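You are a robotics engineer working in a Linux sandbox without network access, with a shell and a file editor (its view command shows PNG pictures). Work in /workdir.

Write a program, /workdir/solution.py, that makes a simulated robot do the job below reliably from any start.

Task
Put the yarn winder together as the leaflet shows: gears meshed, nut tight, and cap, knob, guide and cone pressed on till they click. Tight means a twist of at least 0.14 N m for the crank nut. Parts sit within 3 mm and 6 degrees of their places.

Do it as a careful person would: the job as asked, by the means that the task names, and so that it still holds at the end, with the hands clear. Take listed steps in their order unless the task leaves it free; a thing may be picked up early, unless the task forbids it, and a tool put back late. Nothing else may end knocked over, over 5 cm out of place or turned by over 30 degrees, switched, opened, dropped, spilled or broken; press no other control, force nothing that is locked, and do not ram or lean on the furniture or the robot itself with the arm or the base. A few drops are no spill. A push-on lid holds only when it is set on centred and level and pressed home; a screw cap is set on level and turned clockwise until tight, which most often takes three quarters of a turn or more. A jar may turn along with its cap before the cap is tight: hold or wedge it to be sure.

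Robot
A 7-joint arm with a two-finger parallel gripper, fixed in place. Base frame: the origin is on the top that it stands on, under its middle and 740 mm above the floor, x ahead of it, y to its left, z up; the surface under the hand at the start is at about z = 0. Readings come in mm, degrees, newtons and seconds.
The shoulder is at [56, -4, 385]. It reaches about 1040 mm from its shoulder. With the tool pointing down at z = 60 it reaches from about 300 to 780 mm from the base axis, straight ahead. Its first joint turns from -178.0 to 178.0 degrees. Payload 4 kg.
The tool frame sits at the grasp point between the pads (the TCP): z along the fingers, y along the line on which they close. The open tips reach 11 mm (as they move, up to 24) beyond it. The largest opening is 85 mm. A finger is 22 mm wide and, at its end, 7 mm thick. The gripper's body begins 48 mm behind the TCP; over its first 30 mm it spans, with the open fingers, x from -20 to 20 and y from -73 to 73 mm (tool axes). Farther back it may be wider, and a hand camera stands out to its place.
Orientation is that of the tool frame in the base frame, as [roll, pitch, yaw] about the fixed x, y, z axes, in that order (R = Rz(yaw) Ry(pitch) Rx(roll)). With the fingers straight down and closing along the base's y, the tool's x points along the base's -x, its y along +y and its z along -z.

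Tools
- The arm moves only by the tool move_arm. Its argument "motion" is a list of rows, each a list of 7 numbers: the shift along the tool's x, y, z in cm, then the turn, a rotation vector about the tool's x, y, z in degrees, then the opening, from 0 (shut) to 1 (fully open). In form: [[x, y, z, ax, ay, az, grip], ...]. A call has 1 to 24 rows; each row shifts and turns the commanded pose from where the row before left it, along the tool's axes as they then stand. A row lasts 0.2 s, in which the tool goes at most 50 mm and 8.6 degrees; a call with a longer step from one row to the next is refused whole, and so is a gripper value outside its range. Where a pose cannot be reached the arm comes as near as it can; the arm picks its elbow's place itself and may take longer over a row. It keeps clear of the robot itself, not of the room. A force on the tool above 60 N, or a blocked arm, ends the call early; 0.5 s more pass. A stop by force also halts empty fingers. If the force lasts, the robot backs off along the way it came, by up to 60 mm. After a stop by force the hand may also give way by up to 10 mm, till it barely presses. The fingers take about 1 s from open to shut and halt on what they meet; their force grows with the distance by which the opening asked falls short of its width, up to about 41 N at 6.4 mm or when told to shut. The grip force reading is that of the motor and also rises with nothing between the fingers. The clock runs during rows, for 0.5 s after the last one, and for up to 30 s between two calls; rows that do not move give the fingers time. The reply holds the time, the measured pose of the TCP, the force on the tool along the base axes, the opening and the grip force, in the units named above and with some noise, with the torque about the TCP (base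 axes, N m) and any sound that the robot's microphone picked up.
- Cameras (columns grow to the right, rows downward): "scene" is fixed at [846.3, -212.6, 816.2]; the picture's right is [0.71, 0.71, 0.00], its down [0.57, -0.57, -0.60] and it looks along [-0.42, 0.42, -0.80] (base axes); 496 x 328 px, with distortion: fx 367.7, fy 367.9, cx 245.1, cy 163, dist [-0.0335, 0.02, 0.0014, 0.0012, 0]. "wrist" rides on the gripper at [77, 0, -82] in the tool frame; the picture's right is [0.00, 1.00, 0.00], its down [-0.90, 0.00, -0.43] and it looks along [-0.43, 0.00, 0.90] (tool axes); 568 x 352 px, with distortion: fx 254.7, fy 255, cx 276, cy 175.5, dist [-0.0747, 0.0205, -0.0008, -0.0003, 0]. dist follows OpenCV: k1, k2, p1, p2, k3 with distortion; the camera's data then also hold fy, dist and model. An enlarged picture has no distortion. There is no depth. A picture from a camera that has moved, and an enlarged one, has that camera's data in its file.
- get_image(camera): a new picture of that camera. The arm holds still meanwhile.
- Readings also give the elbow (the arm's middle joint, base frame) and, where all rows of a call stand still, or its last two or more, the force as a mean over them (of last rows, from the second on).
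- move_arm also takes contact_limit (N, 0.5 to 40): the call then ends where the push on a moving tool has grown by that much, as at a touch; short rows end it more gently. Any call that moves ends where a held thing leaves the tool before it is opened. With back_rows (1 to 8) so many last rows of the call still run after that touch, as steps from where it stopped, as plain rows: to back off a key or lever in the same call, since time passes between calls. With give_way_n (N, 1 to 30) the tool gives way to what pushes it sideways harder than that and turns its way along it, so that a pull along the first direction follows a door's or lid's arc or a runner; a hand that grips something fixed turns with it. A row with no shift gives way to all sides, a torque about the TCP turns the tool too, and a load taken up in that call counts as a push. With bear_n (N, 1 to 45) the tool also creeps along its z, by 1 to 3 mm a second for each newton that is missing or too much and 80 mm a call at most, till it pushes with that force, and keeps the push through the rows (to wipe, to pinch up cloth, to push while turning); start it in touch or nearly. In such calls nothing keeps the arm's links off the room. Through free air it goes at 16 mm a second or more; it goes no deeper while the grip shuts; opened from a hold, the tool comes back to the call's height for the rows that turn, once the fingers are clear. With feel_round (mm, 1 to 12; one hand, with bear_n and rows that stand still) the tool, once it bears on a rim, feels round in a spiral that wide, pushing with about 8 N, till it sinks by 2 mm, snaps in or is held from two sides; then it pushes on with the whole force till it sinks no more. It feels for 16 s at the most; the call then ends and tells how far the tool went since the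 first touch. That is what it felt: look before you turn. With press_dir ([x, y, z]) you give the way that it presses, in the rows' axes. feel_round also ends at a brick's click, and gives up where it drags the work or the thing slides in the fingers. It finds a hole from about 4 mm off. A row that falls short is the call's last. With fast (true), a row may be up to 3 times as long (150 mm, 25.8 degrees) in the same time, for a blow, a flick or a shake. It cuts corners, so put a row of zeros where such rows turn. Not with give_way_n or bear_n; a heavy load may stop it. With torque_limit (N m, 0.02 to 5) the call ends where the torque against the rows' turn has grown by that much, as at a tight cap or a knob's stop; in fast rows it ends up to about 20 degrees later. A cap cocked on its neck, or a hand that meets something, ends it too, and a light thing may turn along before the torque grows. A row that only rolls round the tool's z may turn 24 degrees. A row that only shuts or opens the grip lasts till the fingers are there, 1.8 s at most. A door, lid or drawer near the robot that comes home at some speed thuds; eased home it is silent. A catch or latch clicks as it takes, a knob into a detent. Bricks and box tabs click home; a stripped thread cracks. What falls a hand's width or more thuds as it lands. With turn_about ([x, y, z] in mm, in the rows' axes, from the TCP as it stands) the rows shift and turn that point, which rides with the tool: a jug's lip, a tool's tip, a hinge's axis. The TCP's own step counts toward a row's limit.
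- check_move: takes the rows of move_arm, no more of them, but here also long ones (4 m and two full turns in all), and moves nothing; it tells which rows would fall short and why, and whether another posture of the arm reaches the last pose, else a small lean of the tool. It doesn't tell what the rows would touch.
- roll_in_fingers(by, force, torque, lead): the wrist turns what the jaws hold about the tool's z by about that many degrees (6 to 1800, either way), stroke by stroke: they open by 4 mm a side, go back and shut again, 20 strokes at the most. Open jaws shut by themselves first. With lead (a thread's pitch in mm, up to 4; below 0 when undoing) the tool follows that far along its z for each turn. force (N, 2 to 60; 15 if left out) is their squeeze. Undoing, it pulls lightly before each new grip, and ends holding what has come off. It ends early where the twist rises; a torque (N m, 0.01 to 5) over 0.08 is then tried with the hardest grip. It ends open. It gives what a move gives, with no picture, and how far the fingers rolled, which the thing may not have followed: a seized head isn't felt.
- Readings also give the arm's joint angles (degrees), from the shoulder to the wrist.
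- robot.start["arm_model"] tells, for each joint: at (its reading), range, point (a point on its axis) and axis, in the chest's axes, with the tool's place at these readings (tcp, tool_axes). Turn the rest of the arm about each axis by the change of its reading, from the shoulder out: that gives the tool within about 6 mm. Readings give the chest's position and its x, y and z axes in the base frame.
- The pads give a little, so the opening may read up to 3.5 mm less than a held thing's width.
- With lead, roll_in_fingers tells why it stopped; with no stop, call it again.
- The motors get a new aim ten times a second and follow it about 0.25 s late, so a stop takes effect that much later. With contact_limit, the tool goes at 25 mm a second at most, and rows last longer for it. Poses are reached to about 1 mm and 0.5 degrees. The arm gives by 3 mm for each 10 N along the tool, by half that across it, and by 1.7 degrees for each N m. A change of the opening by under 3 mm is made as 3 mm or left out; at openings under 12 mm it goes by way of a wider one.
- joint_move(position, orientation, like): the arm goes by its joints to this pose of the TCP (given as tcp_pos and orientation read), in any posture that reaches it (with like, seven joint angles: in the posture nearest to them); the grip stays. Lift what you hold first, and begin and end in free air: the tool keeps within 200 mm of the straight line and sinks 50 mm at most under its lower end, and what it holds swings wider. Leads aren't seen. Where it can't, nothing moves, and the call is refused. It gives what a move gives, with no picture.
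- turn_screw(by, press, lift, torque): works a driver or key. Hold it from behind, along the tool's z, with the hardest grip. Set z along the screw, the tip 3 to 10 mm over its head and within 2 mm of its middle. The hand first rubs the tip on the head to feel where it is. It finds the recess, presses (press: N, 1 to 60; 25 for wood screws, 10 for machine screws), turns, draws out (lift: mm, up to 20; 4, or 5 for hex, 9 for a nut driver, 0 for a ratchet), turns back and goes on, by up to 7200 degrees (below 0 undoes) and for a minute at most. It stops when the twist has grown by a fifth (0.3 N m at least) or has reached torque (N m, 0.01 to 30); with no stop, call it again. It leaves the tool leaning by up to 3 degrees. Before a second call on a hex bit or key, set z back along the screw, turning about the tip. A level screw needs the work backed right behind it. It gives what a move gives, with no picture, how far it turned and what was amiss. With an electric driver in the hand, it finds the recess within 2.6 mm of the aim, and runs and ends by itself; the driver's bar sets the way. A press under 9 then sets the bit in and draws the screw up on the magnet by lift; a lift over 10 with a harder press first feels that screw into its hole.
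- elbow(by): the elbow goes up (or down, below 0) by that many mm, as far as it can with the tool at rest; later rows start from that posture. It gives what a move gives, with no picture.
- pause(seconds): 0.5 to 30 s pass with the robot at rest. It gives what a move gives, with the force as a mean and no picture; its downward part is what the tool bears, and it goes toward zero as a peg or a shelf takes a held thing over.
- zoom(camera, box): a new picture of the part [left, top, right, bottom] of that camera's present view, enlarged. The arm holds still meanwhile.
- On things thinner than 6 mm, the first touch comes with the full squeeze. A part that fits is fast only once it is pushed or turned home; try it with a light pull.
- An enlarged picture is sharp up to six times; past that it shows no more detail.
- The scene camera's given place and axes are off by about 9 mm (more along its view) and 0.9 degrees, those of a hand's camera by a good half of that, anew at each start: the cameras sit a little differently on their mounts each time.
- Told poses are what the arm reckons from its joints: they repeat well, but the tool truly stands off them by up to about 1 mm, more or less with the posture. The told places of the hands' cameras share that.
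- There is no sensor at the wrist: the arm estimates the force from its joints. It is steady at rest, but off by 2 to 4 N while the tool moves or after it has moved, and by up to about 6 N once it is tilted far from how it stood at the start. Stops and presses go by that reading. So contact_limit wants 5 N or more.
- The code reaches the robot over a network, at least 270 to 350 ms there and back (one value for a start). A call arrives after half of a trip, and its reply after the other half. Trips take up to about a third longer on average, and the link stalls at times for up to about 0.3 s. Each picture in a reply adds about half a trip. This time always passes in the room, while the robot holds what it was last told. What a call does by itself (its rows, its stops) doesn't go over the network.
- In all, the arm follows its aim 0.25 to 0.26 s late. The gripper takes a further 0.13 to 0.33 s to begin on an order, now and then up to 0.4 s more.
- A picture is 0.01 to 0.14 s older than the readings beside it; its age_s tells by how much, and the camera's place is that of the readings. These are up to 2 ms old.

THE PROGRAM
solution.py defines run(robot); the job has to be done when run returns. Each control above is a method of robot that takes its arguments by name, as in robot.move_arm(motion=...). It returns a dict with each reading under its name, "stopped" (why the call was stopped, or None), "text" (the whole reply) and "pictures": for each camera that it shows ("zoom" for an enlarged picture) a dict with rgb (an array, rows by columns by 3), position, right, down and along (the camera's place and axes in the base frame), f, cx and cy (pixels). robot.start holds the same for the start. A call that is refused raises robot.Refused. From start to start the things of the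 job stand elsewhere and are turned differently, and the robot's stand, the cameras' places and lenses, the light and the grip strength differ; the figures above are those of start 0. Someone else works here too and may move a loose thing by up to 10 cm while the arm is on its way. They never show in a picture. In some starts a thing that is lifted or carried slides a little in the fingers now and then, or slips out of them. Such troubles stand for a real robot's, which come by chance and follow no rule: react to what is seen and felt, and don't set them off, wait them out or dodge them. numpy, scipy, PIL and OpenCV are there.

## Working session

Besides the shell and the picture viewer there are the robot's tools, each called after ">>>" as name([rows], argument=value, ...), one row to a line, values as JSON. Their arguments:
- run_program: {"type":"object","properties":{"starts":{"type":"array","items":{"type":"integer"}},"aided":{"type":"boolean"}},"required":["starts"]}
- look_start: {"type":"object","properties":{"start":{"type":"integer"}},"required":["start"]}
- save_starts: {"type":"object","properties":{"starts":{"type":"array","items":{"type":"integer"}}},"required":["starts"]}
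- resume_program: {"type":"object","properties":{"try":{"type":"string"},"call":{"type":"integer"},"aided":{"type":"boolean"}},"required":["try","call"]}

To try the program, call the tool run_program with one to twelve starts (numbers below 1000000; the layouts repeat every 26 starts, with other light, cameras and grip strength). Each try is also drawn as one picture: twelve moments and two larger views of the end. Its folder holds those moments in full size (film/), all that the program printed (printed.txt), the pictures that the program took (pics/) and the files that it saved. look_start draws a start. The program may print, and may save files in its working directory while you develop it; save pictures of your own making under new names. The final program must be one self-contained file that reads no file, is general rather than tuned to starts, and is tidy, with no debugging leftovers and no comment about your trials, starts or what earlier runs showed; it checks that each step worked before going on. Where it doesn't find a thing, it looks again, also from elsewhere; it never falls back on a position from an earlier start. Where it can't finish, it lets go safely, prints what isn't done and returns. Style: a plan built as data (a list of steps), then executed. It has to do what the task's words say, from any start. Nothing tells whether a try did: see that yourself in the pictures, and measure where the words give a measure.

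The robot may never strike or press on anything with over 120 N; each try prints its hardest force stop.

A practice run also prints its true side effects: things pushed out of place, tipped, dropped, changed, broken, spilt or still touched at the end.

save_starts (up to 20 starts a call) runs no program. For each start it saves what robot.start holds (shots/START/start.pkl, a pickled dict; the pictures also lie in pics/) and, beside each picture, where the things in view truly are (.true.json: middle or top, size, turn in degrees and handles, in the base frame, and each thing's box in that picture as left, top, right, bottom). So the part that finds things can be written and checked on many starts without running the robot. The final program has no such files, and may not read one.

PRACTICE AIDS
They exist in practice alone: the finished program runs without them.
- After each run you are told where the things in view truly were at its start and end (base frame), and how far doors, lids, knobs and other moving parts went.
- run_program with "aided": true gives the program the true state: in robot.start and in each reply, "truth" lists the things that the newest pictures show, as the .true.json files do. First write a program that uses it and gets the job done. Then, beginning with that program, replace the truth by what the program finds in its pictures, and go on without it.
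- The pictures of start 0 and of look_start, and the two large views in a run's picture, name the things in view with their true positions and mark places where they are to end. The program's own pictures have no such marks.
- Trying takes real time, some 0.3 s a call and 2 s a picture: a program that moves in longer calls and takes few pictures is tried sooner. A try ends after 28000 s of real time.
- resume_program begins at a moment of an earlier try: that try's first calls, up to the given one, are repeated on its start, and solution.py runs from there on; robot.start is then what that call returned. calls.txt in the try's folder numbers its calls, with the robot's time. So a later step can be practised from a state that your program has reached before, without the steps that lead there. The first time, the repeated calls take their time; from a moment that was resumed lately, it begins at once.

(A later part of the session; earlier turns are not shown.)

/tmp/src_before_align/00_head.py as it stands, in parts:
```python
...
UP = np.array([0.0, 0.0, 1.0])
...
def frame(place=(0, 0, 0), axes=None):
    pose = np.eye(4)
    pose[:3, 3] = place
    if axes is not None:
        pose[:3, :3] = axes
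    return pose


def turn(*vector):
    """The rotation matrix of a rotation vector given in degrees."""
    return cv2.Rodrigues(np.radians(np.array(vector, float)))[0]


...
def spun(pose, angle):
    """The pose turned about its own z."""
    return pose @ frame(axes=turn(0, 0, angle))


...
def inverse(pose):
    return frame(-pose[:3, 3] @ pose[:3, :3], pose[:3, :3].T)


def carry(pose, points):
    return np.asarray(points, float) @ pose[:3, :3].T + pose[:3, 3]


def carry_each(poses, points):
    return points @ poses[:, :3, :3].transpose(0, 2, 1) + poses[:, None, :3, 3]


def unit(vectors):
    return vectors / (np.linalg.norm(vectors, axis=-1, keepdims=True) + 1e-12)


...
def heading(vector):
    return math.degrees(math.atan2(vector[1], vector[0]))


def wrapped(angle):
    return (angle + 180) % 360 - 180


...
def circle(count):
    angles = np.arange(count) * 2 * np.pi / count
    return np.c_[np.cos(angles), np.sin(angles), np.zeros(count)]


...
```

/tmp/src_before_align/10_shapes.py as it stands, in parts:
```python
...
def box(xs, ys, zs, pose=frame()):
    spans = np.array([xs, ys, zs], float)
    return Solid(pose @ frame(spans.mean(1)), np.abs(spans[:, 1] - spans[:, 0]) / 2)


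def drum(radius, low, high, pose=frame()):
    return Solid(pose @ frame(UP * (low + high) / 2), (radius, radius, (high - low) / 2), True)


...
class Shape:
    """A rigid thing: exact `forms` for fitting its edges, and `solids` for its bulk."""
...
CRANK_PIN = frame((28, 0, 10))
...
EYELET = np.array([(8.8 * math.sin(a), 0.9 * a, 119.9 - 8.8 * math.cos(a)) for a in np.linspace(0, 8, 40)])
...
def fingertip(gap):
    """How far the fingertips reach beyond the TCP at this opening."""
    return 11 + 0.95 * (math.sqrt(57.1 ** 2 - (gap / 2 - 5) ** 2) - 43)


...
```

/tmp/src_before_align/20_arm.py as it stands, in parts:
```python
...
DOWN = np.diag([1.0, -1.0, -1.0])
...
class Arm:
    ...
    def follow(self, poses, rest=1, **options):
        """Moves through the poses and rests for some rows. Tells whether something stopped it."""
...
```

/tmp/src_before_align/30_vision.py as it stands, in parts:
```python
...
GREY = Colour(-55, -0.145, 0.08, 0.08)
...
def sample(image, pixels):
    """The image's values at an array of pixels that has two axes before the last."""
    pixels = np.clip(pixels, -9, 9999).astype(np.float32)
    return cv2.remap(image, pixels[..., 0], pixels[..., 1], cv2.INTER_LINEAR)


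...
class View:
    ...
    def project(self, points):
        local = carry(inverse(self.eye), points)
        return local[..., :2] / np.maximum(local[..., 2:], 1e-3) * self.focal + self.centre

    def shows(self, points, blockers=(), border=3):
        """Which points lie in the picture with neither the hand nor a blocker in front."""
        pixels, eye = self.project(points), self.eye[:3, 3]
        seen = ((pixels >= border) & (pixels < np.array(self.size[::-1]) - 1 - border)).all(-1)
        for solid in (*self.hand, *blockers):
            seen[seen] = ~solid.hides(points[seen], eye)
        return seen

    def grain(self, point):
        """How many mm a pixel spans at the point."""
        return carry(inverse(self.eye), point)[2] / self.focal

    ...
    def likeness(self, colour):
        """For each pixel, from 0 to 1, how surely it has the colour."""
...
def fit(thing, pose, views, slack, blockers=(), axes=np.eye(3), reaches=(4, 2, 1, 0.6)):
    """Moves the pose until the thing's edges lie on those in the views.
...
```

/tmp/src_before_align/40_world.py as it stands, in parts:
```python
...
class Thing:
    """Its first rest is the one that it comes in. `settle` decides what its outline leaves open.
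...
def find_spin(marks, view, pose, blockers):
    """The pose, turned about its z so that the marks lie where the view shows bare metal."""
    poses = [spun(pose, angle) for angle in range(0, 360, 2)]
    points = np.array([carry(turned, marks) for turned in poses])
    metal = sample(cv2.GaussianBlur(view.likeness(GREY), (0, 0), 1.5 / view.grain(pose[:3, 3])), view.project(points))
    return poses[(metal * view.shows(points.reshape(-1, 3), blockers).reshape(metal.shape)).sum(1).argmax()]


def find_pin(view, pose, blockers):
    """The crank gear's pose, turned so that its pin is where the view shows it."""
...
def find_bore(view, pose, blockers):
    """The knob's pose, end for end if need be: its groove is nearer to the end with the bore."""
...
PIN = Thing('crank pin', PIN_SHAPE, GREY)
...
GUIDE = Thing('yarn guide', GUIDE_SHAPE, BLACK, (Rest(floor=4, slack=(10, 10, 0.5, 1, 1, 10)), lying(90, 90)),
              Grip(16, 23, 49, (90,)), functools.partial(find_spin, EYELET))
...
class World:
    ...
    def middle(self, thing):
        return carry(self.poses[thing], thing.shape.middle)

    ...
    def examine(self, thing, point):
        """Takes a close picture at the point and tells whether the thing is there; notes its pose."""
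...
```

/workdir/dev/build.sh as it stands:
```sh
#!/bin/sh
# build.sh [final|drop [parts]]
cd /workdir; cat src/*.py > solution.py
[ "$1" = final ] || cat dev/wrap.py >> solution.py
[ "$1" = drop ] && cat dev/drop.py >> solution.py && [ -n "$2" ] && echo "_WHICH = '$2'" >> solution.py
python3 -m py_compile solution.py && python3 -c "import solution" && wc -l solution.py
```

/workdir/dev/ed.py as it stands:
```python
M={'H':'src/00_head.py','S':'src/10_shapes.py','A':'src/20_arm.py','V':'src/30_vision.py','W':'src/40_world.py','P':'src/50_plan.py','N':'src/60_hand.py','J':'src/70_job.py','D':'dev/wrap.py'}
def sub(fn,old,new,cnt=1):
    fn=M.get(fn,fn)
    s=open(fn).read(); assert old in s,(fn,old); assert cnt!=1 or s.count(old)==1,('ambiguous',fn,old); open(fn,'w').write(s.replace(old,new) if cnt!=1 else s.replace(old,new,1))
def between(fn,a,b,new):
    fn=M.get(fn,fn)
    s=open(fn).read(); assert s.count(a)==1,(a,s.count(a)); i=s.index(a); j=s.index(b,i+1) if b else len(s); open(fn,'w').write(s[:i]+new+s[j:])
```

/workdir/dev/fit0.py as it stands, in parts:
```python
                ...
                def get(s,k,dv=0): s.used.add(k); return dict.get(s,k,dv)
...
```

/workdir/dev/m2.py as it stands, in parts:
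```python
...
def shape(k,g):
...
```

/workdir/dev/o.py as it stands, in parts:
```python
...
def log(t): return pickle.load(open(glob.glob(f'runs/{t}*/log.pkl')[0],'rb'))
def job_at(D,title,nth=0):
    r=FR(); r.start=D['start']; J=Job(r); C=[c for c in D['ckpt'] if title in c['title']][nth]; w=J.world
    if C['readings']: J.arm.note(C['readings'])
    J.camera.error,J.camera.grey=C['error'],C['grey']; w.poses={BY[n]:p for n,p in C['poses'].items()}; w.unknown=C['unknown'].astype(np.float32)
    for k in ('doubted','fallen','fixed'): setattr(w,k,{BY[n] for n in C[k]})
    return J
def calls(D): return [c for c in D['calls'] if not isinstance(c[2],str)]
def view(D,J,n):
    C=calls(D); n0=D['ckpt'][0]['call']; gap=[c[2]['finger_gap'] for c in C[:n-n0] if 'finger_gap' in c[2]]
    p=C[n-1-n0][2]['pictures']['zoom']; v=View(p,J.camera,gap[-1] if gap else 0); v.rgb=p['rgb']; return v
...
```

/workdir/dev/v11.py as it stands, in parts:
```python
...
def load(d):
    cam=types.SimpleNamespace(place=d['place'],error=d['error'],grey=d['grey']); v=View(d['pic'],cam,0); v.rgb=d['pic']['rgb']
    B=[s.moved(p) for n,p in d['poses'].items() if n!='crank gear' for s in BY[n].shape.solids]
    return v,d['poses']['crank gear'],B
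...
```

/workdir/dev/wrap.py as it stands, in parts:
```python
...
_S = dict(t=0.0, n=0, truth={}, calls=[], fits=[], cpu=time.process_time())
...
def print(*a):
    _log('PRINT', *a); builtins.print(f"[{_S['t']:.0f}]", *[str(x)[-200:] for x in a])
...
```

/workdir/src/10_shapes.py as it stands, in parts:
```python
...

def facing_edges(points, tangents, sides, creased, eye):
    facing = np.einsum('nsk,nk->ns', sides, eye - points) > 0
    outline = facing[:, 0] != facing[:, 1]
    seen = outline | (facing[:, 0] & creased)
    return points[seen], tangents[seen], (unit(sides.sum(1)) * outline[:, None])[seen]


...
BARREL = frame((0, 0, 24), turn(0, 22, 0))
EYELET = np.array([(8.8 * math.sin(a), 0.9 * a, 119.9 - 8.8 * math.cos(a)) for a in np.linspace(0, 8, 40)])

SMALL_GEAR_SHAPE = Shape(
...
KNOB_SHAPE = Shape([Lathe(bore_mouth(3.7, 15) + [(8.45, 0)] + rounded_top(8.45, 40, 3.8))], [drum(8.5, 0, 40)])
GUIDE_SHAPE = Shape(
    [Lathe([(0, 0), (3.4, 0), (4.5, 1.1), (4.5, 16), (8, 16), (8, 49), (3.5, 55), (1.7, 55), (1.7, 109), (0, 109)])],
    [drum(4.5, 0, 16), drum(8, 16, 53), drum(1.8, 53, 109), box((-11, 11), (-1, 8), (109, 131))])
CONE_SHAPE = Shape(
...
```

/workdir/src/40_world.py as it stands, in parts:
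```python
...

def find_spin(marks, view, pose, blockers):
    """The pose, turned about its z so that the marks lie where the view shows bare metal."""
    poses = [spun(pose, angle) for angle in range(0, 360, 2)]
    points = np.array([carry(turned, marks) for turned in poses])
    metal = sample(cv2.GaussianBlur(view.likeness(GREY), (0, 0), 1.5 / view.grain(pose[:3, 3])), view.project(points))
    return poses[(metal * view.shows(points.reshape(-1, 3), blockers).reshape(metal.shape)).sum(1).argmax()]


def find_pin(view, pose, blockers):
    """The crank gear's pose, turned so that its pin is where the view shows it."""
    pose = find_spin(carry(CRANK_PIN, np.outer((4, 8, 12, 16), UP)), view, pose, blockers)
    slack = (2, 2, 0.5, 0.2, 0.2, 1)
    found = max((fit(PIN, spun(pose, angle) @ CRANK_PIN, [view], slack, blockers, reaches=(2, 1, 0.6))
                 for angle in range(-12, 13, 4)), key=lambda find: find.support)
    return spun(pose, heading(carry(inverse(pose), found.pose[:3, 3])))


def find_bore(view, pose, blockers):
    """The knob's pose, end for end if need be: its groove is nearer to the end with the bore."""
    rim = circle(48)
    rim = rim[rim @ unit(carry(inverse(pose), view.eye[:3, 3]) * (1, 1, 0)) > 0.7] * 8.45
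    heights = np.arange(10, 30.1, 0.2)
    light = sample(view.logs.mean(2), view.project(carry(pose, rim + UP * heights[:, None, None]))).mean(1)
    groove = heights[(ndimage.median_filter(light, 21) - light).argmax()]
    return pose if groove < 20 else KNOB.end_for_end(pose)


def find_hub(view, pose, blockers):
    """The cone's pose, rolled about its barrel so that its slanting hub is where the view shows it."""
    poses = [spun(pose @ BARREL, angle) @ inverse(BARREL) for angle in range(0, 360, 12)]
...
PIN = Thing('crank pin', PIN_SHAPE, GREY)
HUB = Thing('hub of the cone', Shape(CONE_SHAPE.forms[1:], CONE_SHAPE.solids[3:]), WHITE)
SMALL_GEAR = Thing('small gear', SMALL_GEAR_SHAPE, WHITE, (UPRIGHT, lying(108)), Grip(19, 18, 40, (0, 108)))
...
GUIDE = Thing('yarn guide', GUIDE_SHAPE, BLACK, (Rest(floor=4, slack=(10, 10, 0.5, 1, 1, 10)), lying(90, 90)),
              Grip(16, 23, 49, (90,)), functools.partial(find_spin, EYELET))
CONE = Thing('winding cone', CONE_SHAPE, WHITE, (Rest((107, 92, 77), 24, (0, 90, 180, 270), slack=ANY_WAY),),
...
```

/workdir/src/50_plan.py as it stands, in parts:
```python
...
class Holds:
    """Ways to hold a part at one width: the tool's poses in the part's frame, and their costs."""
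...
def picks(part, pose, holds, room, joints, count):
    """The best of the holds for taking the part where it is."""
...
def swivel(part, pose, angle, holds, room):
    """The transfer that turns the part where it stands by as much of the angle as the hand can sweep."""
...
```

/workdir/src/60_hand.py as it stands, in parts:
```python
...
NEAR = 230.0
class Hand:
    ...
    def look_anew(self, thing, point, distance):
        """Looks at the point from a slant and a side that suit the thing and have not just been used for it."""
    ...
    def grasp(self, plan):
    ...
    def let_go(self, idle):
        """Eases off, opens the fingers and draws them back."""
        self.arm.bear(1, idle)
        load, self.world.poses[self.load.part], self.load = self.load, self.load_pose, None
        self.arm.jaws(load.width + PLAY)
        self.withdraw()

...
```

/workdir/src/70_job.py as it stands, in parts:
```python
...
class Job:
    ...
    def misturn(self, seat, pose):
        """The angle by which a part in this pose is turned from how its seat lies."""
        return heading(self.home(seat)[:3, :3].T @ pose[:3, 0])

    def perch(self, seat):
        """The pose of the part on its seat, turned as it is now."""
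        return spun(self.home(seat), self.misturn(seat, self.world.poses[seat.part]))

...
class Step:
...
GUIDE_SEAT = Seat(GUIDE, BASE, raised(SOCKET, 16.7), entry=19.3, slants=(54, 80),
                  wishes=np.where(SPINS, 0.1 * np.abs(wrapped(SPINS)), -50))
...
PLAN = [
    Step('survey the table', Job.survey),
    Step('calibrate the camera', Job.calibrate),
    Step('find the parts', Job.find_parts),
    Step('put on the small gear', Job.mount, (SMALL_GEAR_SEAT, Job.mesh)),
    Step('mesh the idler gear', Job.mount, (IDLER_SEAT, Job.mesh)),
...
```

```bash
cd /workdir && cat dev/resume.py && python3 - <<'E'
import sys; sys.path.insert(0,'dev')
from o import *
D=log('035_start188'); J=job_at(D,'',-1); ims=[]
for t in ('035_start188','035_start189','035_start191','035_start206','033_start170','031_start152'):
    D=log(t); J=job_at(D,'',-1)
    for n,nm,pose,score,err in [f for f in D['fits'] if f[1]=='yarn guide' and f[3]>.3][-2:]:
        J.camera.error=err; v=view(D,J,n); c=v.project(carry(pose,(0,0,118))); r=20/v.grain(carry(pose,(0,0,118)))
        M=np.array([[150/r,0,150-c[0]*150/r],[0,150/r,150-c[1]*150/r]]); im=cv2.warpAffine(v.rgb[:,:,::-1],M,(300,300),flags=cv2.INTER_CUBIC)
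        for u in v.project(carry(pose,EYELET)): cv2.circle(im,tuple(np.int32(M@[*u,1]).tolist()),1,(0,255,0),-1)
        ims.append(im)
mont(ims,4,'out/a.png')
E
```

```text
# resume.py TRY 'title part' ['stop title part'] [CALL 'lost part'] : builds solution.py that resumes there; prints the call number
import sys,pickle,zlib,base64,os,numpy as np
os.system('dev/build.sh')
s=open('solution.py').read()
if sys.argv[1]!='-':
    D=pickle.load(open(f'runs/{sys.argv[1]}/log.pkl','rb')); C=[c for c in D['ckpt'] if sys.argv[2] in c['title']][0]
    if len(sys.argv)>4:
        n=C['call']=int(sys.argv[4]); r=[c for c in D['calls'] if not isinstance(c[2],str)][n-1-D['ckpt'][0]['call']][2]; nm=sys.argv[5]
        C['readings']={k:v for k,v in r.items() if k!='pictures'}; C.pop('aim'); C['opening']=0.0; del C['poses'][nm]; C['doubted'].append(nm); C['fallen'].append(nm); C['last'][nm]=np.array(r['tcp_pos'])*(1,1,0)
    s=s.replace('_RESUME = None','_RESUME = '+repr(base64.b64encode(zlib.compress(pickle.dumps(C))).decode())); print(C['title'],'call',C['call'])
if len(sys.argv)>3: s=s.replace('_STOP = None',f'_STOP = {sys.argv[3]!r}')
if os.environ.get('PRE'): s+=open(os.environ['PRE']).read()
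open('solution.py','w').write(s)
```

View /workdir/out/a.png

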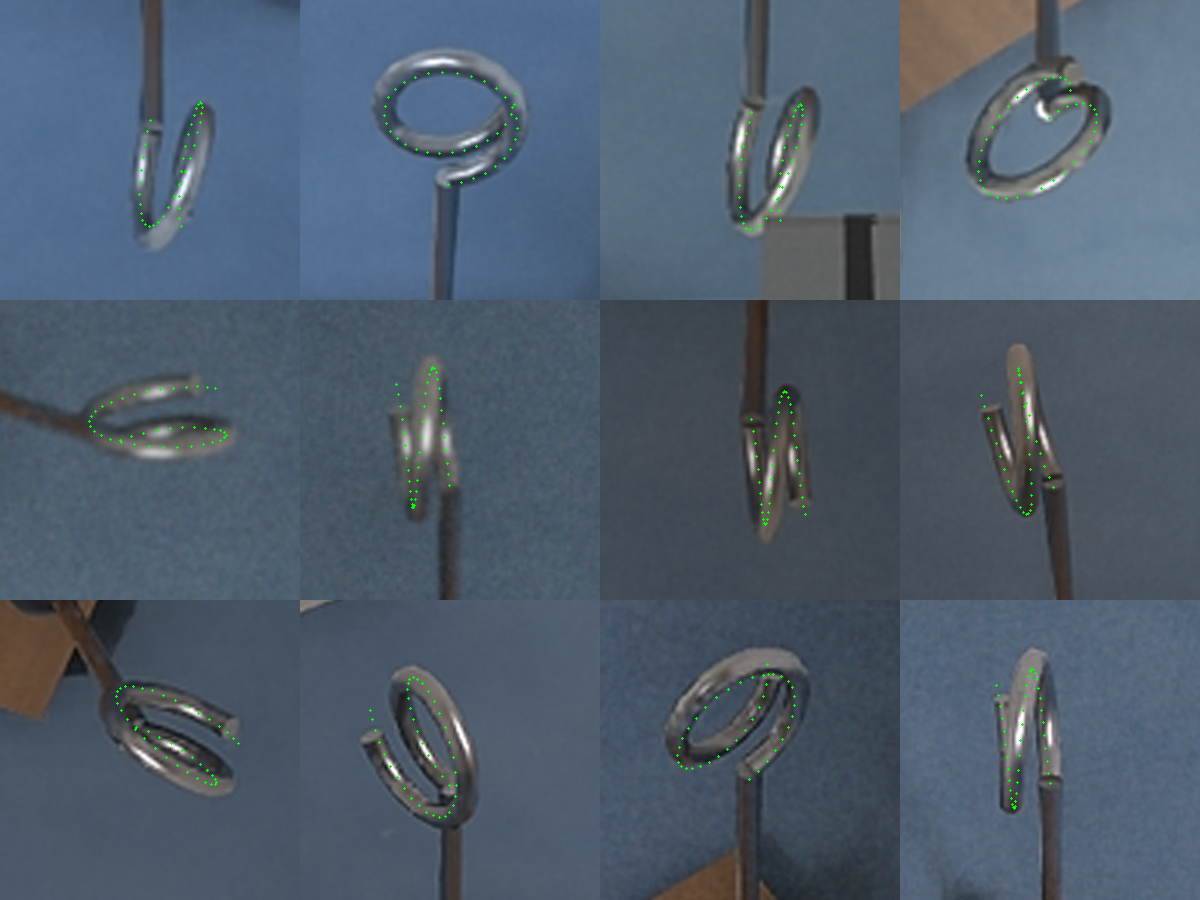

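```bash
cd /workdir && cat > dev/x3.py <<'E'


def _turn(job):
    hand, arm, world, part, seat = job.hand, job.arm, job.world, GUIDE, GUIDE_SEAT
    world.poses[part] = job.perch(seat)
    hand.look_anew(part, world.middle(part), NEAR)
    world.examine(part, world.middle(part))
    pose, room = job.perch(seat), world.room(part)
    eye = Holds(22, np.array([frame((0, 3.5, 113 + fingertip(22)), turn(0, 0, a) @ DOWN) for a in (-90, 90)]), np.zeros(2))
    plan = swivel(part, pose, -job.misturn(seat, pose), picks(part, pose, eye, room, arm.joints, 2), room)
    print('misturn', job.misturn(seat, pose), '->', job.misturn(seat, plan.target), plan.cost)
    world.poses[part] = pose
    hand.grasp(plan)
    print('gap', arm.gap, arm.force)
    idle = arm.force
    for k in range(3):
        stopped = arm.follow([spun(pose, -a * np.sign(job.misturn(seat, pose))) @ inverse(pose) @ arm.aim for a in (2, 4, 6)], torque_limit=0.1)
        print(stopped, arm.gap, arm.force, _S['last']['torque'])
        if stopped: break
    hand.let_go(idle)
    hand.look_anew(part, world.middle(part), NEAR)
    world.examine(part, world.middle(part))
    print('now', job.misturn(seat, world.poses[part]))
PLAN[-1] = Step('press on the cone', _turn)
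E
PRE=dev/x3.py python3 dev/resume.py 035_start189 'press on the cone'
```

```text
2110 solution.py
press on the cone call 283
```

>>> resume_program(try="035_start189", call=283, aided=true)

```text
start 189: the program ran to its end; ended at 773 s after 19 calls; force stops 0; side effects: none; picture: runs/036_start189/film.png
truly, at the start (base frame, mm): small gear middle [550.0, -21.0, 27.0], turned -9.0 degrees; idler gear middle [806.0, 168.0, 12.0], turned -15.0 degrees; crank gear middle [560.0, 200.0, 13.0], turned 122.0 degrees; crank nut middle [391.0, 143.0, 8.0], turned -28.0 degrees; axle cap middle [354.0, 73.0, 8.0], turned 117.0 degrees; crank knob middle [484.0, -105.0, 9.0], turned 96.0 degrees; yarn guide middle [223.0, -236.0, 69.0], turned -174.0 degrees; winding cone middle [342.0, -194.0, 43.0], turned 100.0 degrees; brass nut middle [690.0, 406.0, 8.0], turned 45.0 degrees
truly, at the end (base frame, mm): small gear middle [470.0, 53.0, 45.0], turned -2.0 degrees; idler gear middle [438.0, 21.0, 30.0], turned -61.0 degrees; crank gear middle [390.0, -27.0, 31.0], turned 178.0 degrees; crank nut middle [390.0, -27.0, 50.0], turned -50.0 degrees; axle cap middle [438.0, 21.0, 51.0], turned 119.0 degrees; crank knob middle [362.0, -26.0, 48.0], turned -142.0 degrees; yarn guide middle [523.0, 106.0, 82.0], turned -17.0 degrees; winding cone middle [342.0, -194.0, 43.0], turned 100.0 degrees; leaflet middle [628.0, -156.0, 133.0], turned -136.0 degrees
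[743] misturn 137.84036473369807 -> -1.3847032262338566e-17 2.2543856893589025
[756] gap 19.1 [ 1.3 -0.9  2.1]
[757] True 19.1 [-0.1 -1.7  2.2] [0.26, -0.65, 0.06]
[766] now 119.37655535830365
END 772
```

```bash
cd /workdir && cat runs/036_start189/log.txt | cut -c1-200 | head -40; python3 - <<'E'
import sys; sys.path.insert(0,'dev')
from o import *
ims=[]
D=log('036_start189'); J=job_at(D,'',-1)
for n,nm,pose,score,err in D['fits']:
        J.camera.error=err; v=view(D,J,n); c=v.project(carry(pose,(0,0,118))); r=25/v.grain(carry(pose,(0,0,118)))
        M=np.array([[200/r,0,200-c[0]*200/r],[0,200/r,200-c[1]*200/r]]); im=cv2.warpAffine(v.rgb[:,:,::-1],M,(400,400),flags=cv2.INTER_CUBIC)
        for u in v.project(carry(pose,EYELET)): cv2.circle(im,tuple(np.int32(M@[*u,1]).tolist()),1,(0,255,0),-1)
        ims.append(im); ims.append(cv2.cvtColor(cv2.warpAffine(np.uint8(255*v.likeness(GREY)),M,(400,400)),cv2.COLOR_GRAY2BGR))
mont(ims[::2]+ims[1::2],3,'out/a.png')
E
```

```text
[   0.0 #283] ===== press on the cone cpu 0
[   0.0 #283] look for yarn guide [522.8 107.5  82.2] 230.0
[ 739.6 #284]     joint 0  [578.1 183.8 180.2] tilt 27 F [-0.8 -1.6 -0.3] g 25.4 [32 55  0 67 24 74 48] 
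[ 741.5 #285]     joint 0  [532.1 123.7 221.4] tilt 15 F [-0.1  0.1  0. ] g 25.4 [21 43  0 81 10 69 35] 
[ 743.4 #286]     move_ 2  [532.1 123.9 222.3] tilt 15 F [-0.3  0.  -0.6] g 0.0  
[ 743.4 #287] recognise yarn guide [522.8 107.5  82.2] s=0.40 sup=25 at [523.9 107.5  82.2] tilt 0.5 err [0.9 1.5 0.2] ttilt 0
[ 743.4 #287] PRINT misturn 137.84036473369807 -> -1.3847032262338566e-17 2.2543856893589025
[ 747.6 #288]     joint 0  [522.6 111.  209.1] tilt 0 F [-0.1 -0.2  1.6] g 0.0 [13 35 -1 96  1 48 79] 
[ 749.5 #289]     move_ 2  [522.5 111.3 209. ] tilt 0 F [-0.1 -0.7  1.2] g 30.8  
[ 749.5 #290] measure yarn guide s=0.38 sup=22 at [523.  107.8  82.2] tilt 0.3 err [-0.   1.8  0.2] ttilt 0 moved [0.18, 0.34, -0.04] [-0.2  0.3  0. ]
[ 751.3 #291]     move_ 2  [523.  111.3 193.4] tilt 0 F [-0.1 -1.5  0.1] g 30.8  
[ 753.8 #292]     move_ 8 {'contact_limit': 9} [523.7 111.8 153.7] tilt 0 F [ 0.  -0.6  3.2] g 30.8  
[ 755.5 #293]     move_ 1  [524.2 111.8 153.9] tilt 0 F [ 1.3 -0.9  2.1] g 19.1  
[ 755.5 #293] PRINT gap 19.1 [ 1.3 -0.9  2.1]
[ 756.6 #294]     move_ 4 {'torque_limit': 0.1} [524.1 111.7 154.1] tilt 1 F [-0.1 -1.7  2.2] g 19.1  ['stopped in row 2: the torque grew by the amount asked; the commanded pose is now the measured on
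[ 756.6 #294] PRINT True 19.1 [-0.1 -1.7  2.2] [0.26, -0.65, 0.06]
[ 756.6 #294] let go at [524.9 107.6  16.9] in base [-122.     1.4   16.9]
[ 758.0 #295]     move_ 3  [524.3 111.7 154.1] tilt 1 F [-1.2 -2.   2.1] g 18.7  
[ 759.5 #296]     move_ 1  [524.7 111.7 153.2] tilt 1 F [-0.2 -2.1  1.9] g 31.2  
[ 761.5 #297]     move_ 6  [523.4 111.2 208.4] tilt 1 F [-1.  -0.7 -1.1] g 31.2  
[ 761.5 #297] look for yarn guide [524.3 107.8  82.3] 230.0
[ 764.6 #298]     joint 0  [507.3 117.1 222.2] tilt 15 F [-0.4 -2.7 -1.1] g 31.2 [ 21  28  -1 110  22  34 110] 
[ 766.4 #299]     move_ 2  [507.2 116.9 222. ] tilt 15 F [-0.4 -2.6 -1.2] g 0.0  
[ 766.4 #300] recognise yarn guide [524.3 107.8  82.3] s=0.42 sup=27 at [522.7 106.6  82.3] tilt 0.4 err [-0.3  0.6  0.3] ttilt 0
[ 766.4 #300] PRINT now 119.37655535830365
[ 766.4 #300] look for base [445.8  29.   28. ] 380
[ 771.3 #301]     joint 0  [445.7 123.5 297.8] tilt 15 F [ 0.2 -1.5 -0.1] g 0.0 [27 24  0 99 15 65 55] 
[ 772.5 #302]     move_ 2  [445.5 123.4 297.5] tilt 15 F [ 0.3 -1.5 -0.1] g 0.0  
[ 772.5 #302] END cpu 2Traceback (most recent call last):
  File "<stdin>", line 4, in <module>
  File "/workdir/dev/o.py", line 11, in job_at
    r=FR(); r.start=D['start']; J=Job(r); C=[c for c in D['ckpt'] if title in c['title']][nth]; w=J.world
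                                  ~~~^^^
  File "<string>", line 1672, in __init__
  File "<string>", line 1478, in __init__
  File "<string>", line 613, in __init__
KeyError: 'wrist'
```

View /workdir/out/a.png

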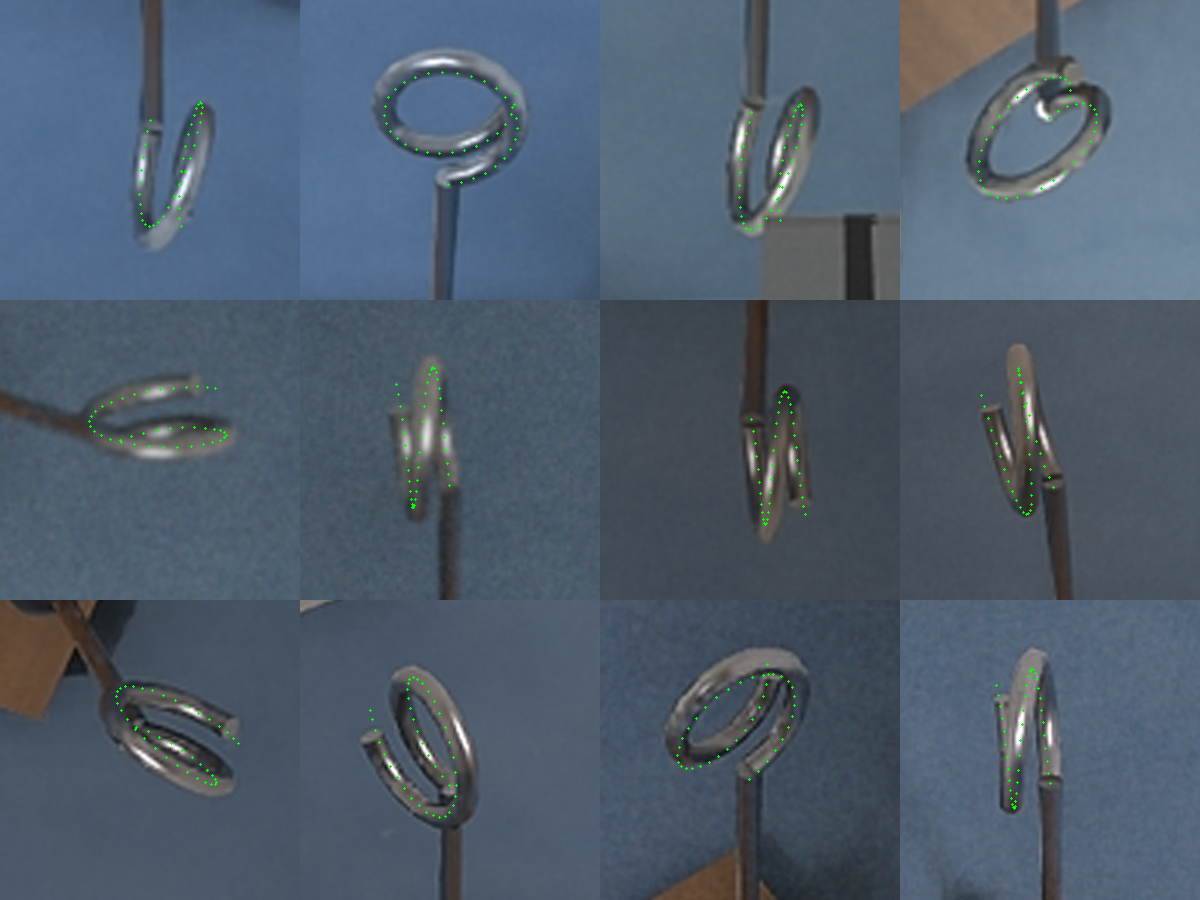

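```bash
cd /workdir && cat > dev/g3.py <<'E'
import sys; sys.path.insert(0,'dev')
from o import *
ims=[]
D=log(sys.argv[1]); D['start']=log(sys.argv[2])['start']; D['ckpt'][0]['readings']=None; J=job_at(D,'',0)
for n,nm,pose,score,err in D['fits']:
    if nm=='yarn guide':
        J.camera.error=err; v=view(D,J,n); c=v.project(carry(pose,(0,0,118))); r=25/v.grain(carry(pose,(0,0,118)))
        M=np.array([[200/r,0,200-c[0]*200/r],[0,200/r,200-c[1]*200/r]]); im=cv2.warpAffine(v.rgb[:,:,::-1],M,(400,400),flags=cv2.INTER_CUBIC)
        for u in v.project(carry(pose,EYELET)): cv2.circle(im,tuple(np.int32(M@[*u,1]).tolist()),1,(0,255,0),-1)
        ims.append(im); ims.append(cv2.cvtColor(cv2.warpAffine(np.uint8(255*v.likeness(GREY)),M,(400,400)),cv2.COLOR_GRAY2BGR))
mont(ims[::2]+ims[1::2],len(ims)//2,'out/a.png')
E
python3 dev/g3.py 036_start189 035_start189
```

```text
(no output)
```

View /workdir/out/a.png

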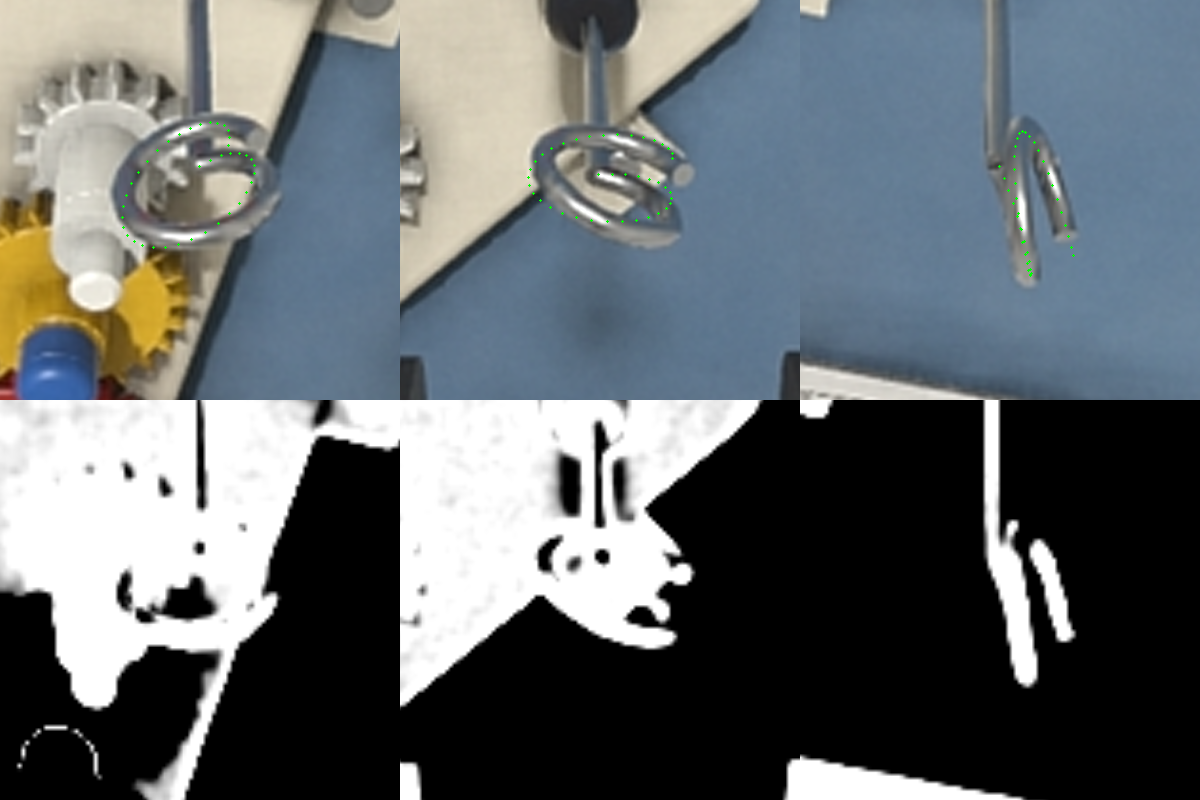

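```bash
cd /workdir && python3 - <<'E'
import sys; sys.path.insert(0,'dev')
from ed import *
sub('S','''def facing_edges(''','''class Wire:
    """A bent rod about a line of points."""

    def __init__(self, points, radius):
        self.points, self.tangents, self.radius = points, unit(np.gradient(points, axis=0)), radius

    def edges(self, eye):
        across = unit(np.cross(self.points - eye, self.tangents))
        outward = np.vstack([across, -across])
        return np.tile(self.points, (2, 1)) + outward * self.radius, np.tile(self.tangents, (2, 1)), outward

    def contains(self, points):
        return np.linalg.norm(points[..., None, :] - self.points, axis=-1).min(-1) < self.radius - 0.2


def facing_edges(''')
E
cat > dev/g4.py <<'E'
import sys,os; sys.path.insert(0,'dev')
from o import *
if not os.path.exists('out/eyes.pkl'):
    E=[]
    for f in sorted(glob.glob('runs/03[0-6]_*/log.pkl')):
        D=pickle.load(open(f,'rb')); C=calls(D)
        if f.startswith('runs/036'): D['start']=log('035_start189')['start']; D['ckpt'][0]['readings']=None; J=job_at(D,'',0)
        else: J=job_at(D,'',-1)
        for n,nm,pose,score,err in D['fits']:
            tr=[t for c in C[:n-D['ckpt'][0]['call']] for t in c[2].get('truth') or [] if t['name']==nm]
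            if nm=='yarn guide' and score>.3 and pose[2,2]>.9 and tr:
                import copy; J.camera=copy.copy(J.camera); J.camera.arm=None; J.camera.error=err; v=view(D,J,n); del v.rgb
                if v.shows(carry(pose,EYELET)).all(): E.append((f.split('/')[1],v,spun(pose,tr[-1]['yaw']-heading(pose[:3,0])),wrapped(heading(pose[:3,0])-tr[-1]['yaw'])))
    pickle.dump(E,open('out/eyes.pkl','wb'))
E=pickle.load(open('out/eyes.pkl','rb'))
def eye(R,p,z,end,r,y0=0,x0=0):
    P=np.array([(x0+R*math.sin(a),y0+p*a,z-R*math.cos(a)) for a in np.linspace(0.15,end,40)])
    return Thing('eye',Shape([Wire(P,r)],[box((-11,11),(-1,8),(109,131))]),GREY)
if __name__=='__main__':
    near=[e for e in E if e[1].grain(e[2][:3,3]+UP*120)<0.45][::2]; print(len(E),len(near))
    def total(x):
        T=eye(*x); F=[fit(T,p,[v],(2,2,2,.2,.2,.2),reaches=(2,1,.6)) for _,v,p,_ in near]
        return np.mean([f.score for f in F]),np.mean([carry(inverse(e[2]),carry(f.pose,(0,0,120))) for f,e in zip(F,near)],0)
    x=[9.2,.9,120,7.7,1.7]
    for it in range(2):
        for i,d in ((0,.2),(1,.05),(4,.1),(3,.15)):
            c=[(total(x[:i]+[x[i]+k*d]+x[i+1:]),k) for k in (-2,-1,0,1,2)]; (s,off),k=max(c,key=lambda t:t[0][0]); x[i]+=k*d; print(i,np.round([t[0][0] for t in c],3),x,off,flush=True)
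E
export OMP_NUM_THREADS=1; timeout 570 python3 dev/g4.py
```

```text
Traceback (most recent call last):
  File "/workdir/dev/g4.py", line 8, in <module>
    else: J=job_at(D,'',-1)
            ~~~~~~^^^^^^^^^
  File "/workdir/dev/o.py", line 11, in job_at
    r=FR(); r.start=D['start']; J=Job(r); C=[c for c in D['ckpt'] if title in c['title']][nth]; w=J.world
                                  ~~~^^^
  File "<string>", line 1687, in __init__
  File "<string>", line 1493, in __init__
  File "<string>", line 628, in __init__
KeyError: 'wrist'
```

```bash
cd /workdir && sed -i "s/runs\/03\[0-6\]_/runs\/03[013456]_/" dev/g4.py && export OMP_NUM_THREADS=1; timeout 570 python3 dev/g4.py; ls -la out/eyes.pkl; df -h /workdir | tail -1
```

```text
118 17
0 [0.62 0.61 0.59 0.56 0.52] [8.799999999999999, 0.9, 120, 7.7, 1.7] [  0.3    0.24 120.08]
1 [0.62 0.63 0.62 0.6  0.57] [8.799999999999999, 0.85, 120, 7.7, 1.7] [  0.22   0.38 120.2 ]
4 [0.68 0.67 0.63 0.57 0.51] [8.799999999999999, 0.85, 120, 7.7, 1.5] [  0.15   0.28 120.43]
3 [0.69 0.69 0.68 0.67 0.66] [8.799999999999999, 0.85, 120, 7.4, 1.5] [  0.14   0.26 120.44]
0 [0.66 0.68 0.69 0.68 0.64] [8.799999999999999, 0.85, 120, 7.4, 1.5] [  0.14   0.26 120.44]
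1 [0.66 0.68 0.69 0.69 0.68] [8.799999999999999, 0.85, 120, 7.4, 1.5] [  0.14   0.26 120.44]
4 [0.65 0.68 0.69 0.67 0.64] [8.799999999999999, 0.85, 120, 7.4, 1.5] [  0.14   0.26 120.44]
3 [0.69 0.69 0.69 0.69 0.68] [8.799999999999999, 0.85, 120, 7.25, 1.5] [  0.17   0.28 120.42]
-rw-r--r-- 1 agent agent 471433337 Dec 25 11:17 out/eyes.pkl
/dev/vda        252G  9.8G   72G  12% /
```

```bash
cd /workdir && python3 - <<'E'
import sys; sys.path.insert(0,'dev')
from ed import *
sub('S',"EYELET = np.array([(8.8 * math.sin(a), 0.9 * a, 119.9 - 8.8 * math.cos(a)) for a in np.linspace(0, 8, 40)])\n",
"PIGTAIL = np.array([(8.8 * math.sin(a), 0.88 * a, 120.3 - 8.8 * math.cos(a)) for a in np.linspace(0.15, 7.5, 40)])\n")
sub('S',"GUIDE_SHAPE = Shape(","EYE_SHAPE = Shape([Wire(PIGTAIL, 1.5)], [box((-11, 11), (-1, 8), (109, 131))])\nGUIDE_SHAPE = Shape(")
sub('S',"drum(1.8, 53, 109), box((-11, 11), (-1, 8), (109, 131))])","drum(1.8, 53, 109), *EYE_SHAPE.solids])")
between('W','def find_spin(','def find_bore(','''def find_pin(view, pose, blockers):
    """The crank gear's pose, turned so that its pin is where the view shows bare metal of its shape."""
    poses = np.array([spun(pose, angle) for angle in range(0, 360, 2)])
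    points = carry_each(poses @ CRANK_PIN, np.outer((4, 8, 12, 16), UP))
    metal = sample(cv2.GaussianBlur(view.likeness(GREY), (0, 0), 1.5 / view.grain(pose[:3, 3])), view.project(points))
    pose = poses[(metal * view.shows(points.reshape(-1, 3), blockers).reshape(metal.shape)).sum(1).argmax()]
    slack = (2, 2, 0.5, 0.2, 0.2, 1)
    found = max((fit(PIN, spun(pose, angle) @ CRANK_PIN, [view], slack, blockers, reaches=(2, 1, 0.6))
                 for angle in range(-12, 13, 4)), key=lambda find: find.support)
    return spun(pose, heading(carry(inverse(pose), found.pose[:3, 3])))


def find_eye(view, pose, blockers):
    """The guide's pose, turned so that its eye is as the view shows it."""
    slack = (1.5, 1.5, 1, 0.3, 0.3, 8)
    found = max((fit(EYE, spun(pose, angle), [view], slack, blockers, pose[:3, :3], reaches=(2, 1, 0.6, 0.6))
                 for angle in range(0, 360, 12)), key=lambda find: find.support)
    return spun(pose, heading(pose[:3, :3].T @ found.pose[:3, 0]))


''')
sub('W',"functools.partial(find_spin, EYELET))","find_eye)")
sub('W',"HUB = Thing(","EYE = Thing('eye of the guide', EYE_SHAPE, GREY)\nHUB = Thing(")
E
sed -i 's/EYELET/PIGTAIL/' dev/g3.py dev/g4.py
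cat > dev/g5.py <<'E'
exec(open('dev/g4.py').read().split("if __name__")[0])
def one(i):
    t,v,p,old=E[i]; t0=time.process_time(); q=find_eye(v,spun(p,37+i),[])
    return round(v.grain(p[:3,3]+UP*120),2),round(old),round(wrapped(heading(q[:3,0])-heading(p[:3,0]))),t,round(time.process_time()-t0,1)
from multiprocessing import Pool
with Pool(2) as P: R=sorted(P.map(one,range(len(E))))
for k in range(0,len(R),20): print('grain',R[k][0],'\n old',[r[1] for r in R[k:k+20]],'\n new',[r[2] for r in R[k:k+20]])
print(np.mean([r[4] for r in R]),[r for r in R if r[3].startswith('036')])
E
export OMP_NUM_THREADS=1; timeout 570 python3 dev/g5.py
```

```text
grain 0.39 
 old [-1, 2, 2, 2, 3, -2, 0, 0, 0, 1, 1, 2, 2, 2, 2, 4, -8, -2, 0, 1] 
 new [1, -2, -1, 1, -1, 1, -1, 0, 1, -1, 0, -1, 0, 0, 0, 0, -1, 0, -1, -2]
grain 0.41 
 old [1, 2, 2, 2, 3, 4, -6, 0, 20, -2, -1, 0, 0, 2, 2, 2, 2, 2, 4, 5] 
 new [0, -2, -1, 0, -1, 0, -2, -1, 0, 2, -1, -1, 0, -4, -3, 1, 6, 7, -1, -1]
grain 0.46 
 old [2, 2, -8, -2, -2, -2, 0, 2, 2, 2, 3, 3, 4, 20, -6, -2, -2, -2, -2, -1] 
 new [3, 6, -3, -1, 1, 3, 4, -1, -1, 4, -2, -1, -2, 0, -1, -97, 0, 0, 1, -2]
grain 0.48 
 old [0, 1, 1, 2, 2, 2, 2, 2, 2, 2, 2, 3, 5, 7, 19, -1, 0, 0, 1, 2] 
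 new [5, -2, -1, -3, -2, -2, -1, -1, -1, 2, 4, -3, -1, 10, 4, 4, -2, 3, 0, -4]
grain 0.49 
 old [2, 2, 2, 2, 15, -6, -5, -4, -1, -1, 0, 0, 0, 0, 0, 0, 1, 1, 1, 1] 
 new [-1, 0, 0, 1, -3, -7, 4, 8, -2, 5, 0, 1, 3, 3, 6, 7, -2, 0, 1, 3]
grain 0.5 
 old [2, 3, 4, 4, 4, 0, 0, 0, 2, 2, 2, 2, -2, -2, -2, 2, 0, 4] 
 new [0, -3, -2, -1, -1, 0, 3, 5, 0, 2, 3, 1, -2, 0, 1, 1, 0, 8]
1.122881355932203 [(np.float64(0.44), 20, 0, '036_start189', 1.0), (np.float64(0.47), 2, 4, '036_start189', 1.1), (np.float64(0.47), 20, 0, '036_start189', 1.0)]
```

```bash
cd /workdir && cat > dev/g6.py <<'E'
exec(open('dev/g4.py').read().split("if __name__")[0])
def one(i):
    t,v,p,old=E[i]; q=find_eye(v,spun(p,37+i),[]); return wrapped(heading(q[:3,0])-heading(p[:3,0]))
from multiprocessing import Pool
with Pool(2) as P: R=np.array(P.map(one,range(len(E))))
ims=[]
for i in np.argsort(-abs(R))[:12]:
    t,v,p,old=E[i]; S=(1.5,1.5,1,.3,.3,8); f=fit(EYE,spun(p,R[i]),[v],S,reaches=(2,1,.6,.6)); g=fit(EYE,p,[v],S[:5]+(.1,),reaches=(2,1,.6,.6))
    c=v.project(carry(p,(0,3,120))); r=17/v.grain(carry(p,(0,0,118))); M=np.array([[150/r,0,150-c[0]*150/r],[0,150/r,150-c[1]*150/r]])
    im=cv2.warpAffine(np.uint8(np.clip(np.exp(v.logs)-8,0,255))[:,:,::-1],M,(300,300),flags=cv2.INTER_CUBIC)
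    for ff,col in ((f,(0,0,255)),(g,(0,255,0))):
        for u in v.project(carry(ff.pose,EYE.shape.edges(carry(inverse(ff.pose),v.eye[:3,3]))[0])): cv2.circle(im,tuple(np.int32(M@[*u,1]).tolist()),1,col,-1)
    cv2.putText(im,f'{R[i]:.0f} {f.support:.0f} {g.support:.0f} px{v.grain(carry(p,(0,0,118))):.2f}',(4,290),0,.6,(0,255,255),2); ims.append(im)
mont(ims,4,'out/a.png')
E
export OMP_NUM_THREADS=1; timeout 570 python3 dev/g6.py
```

```text
(no output)
```

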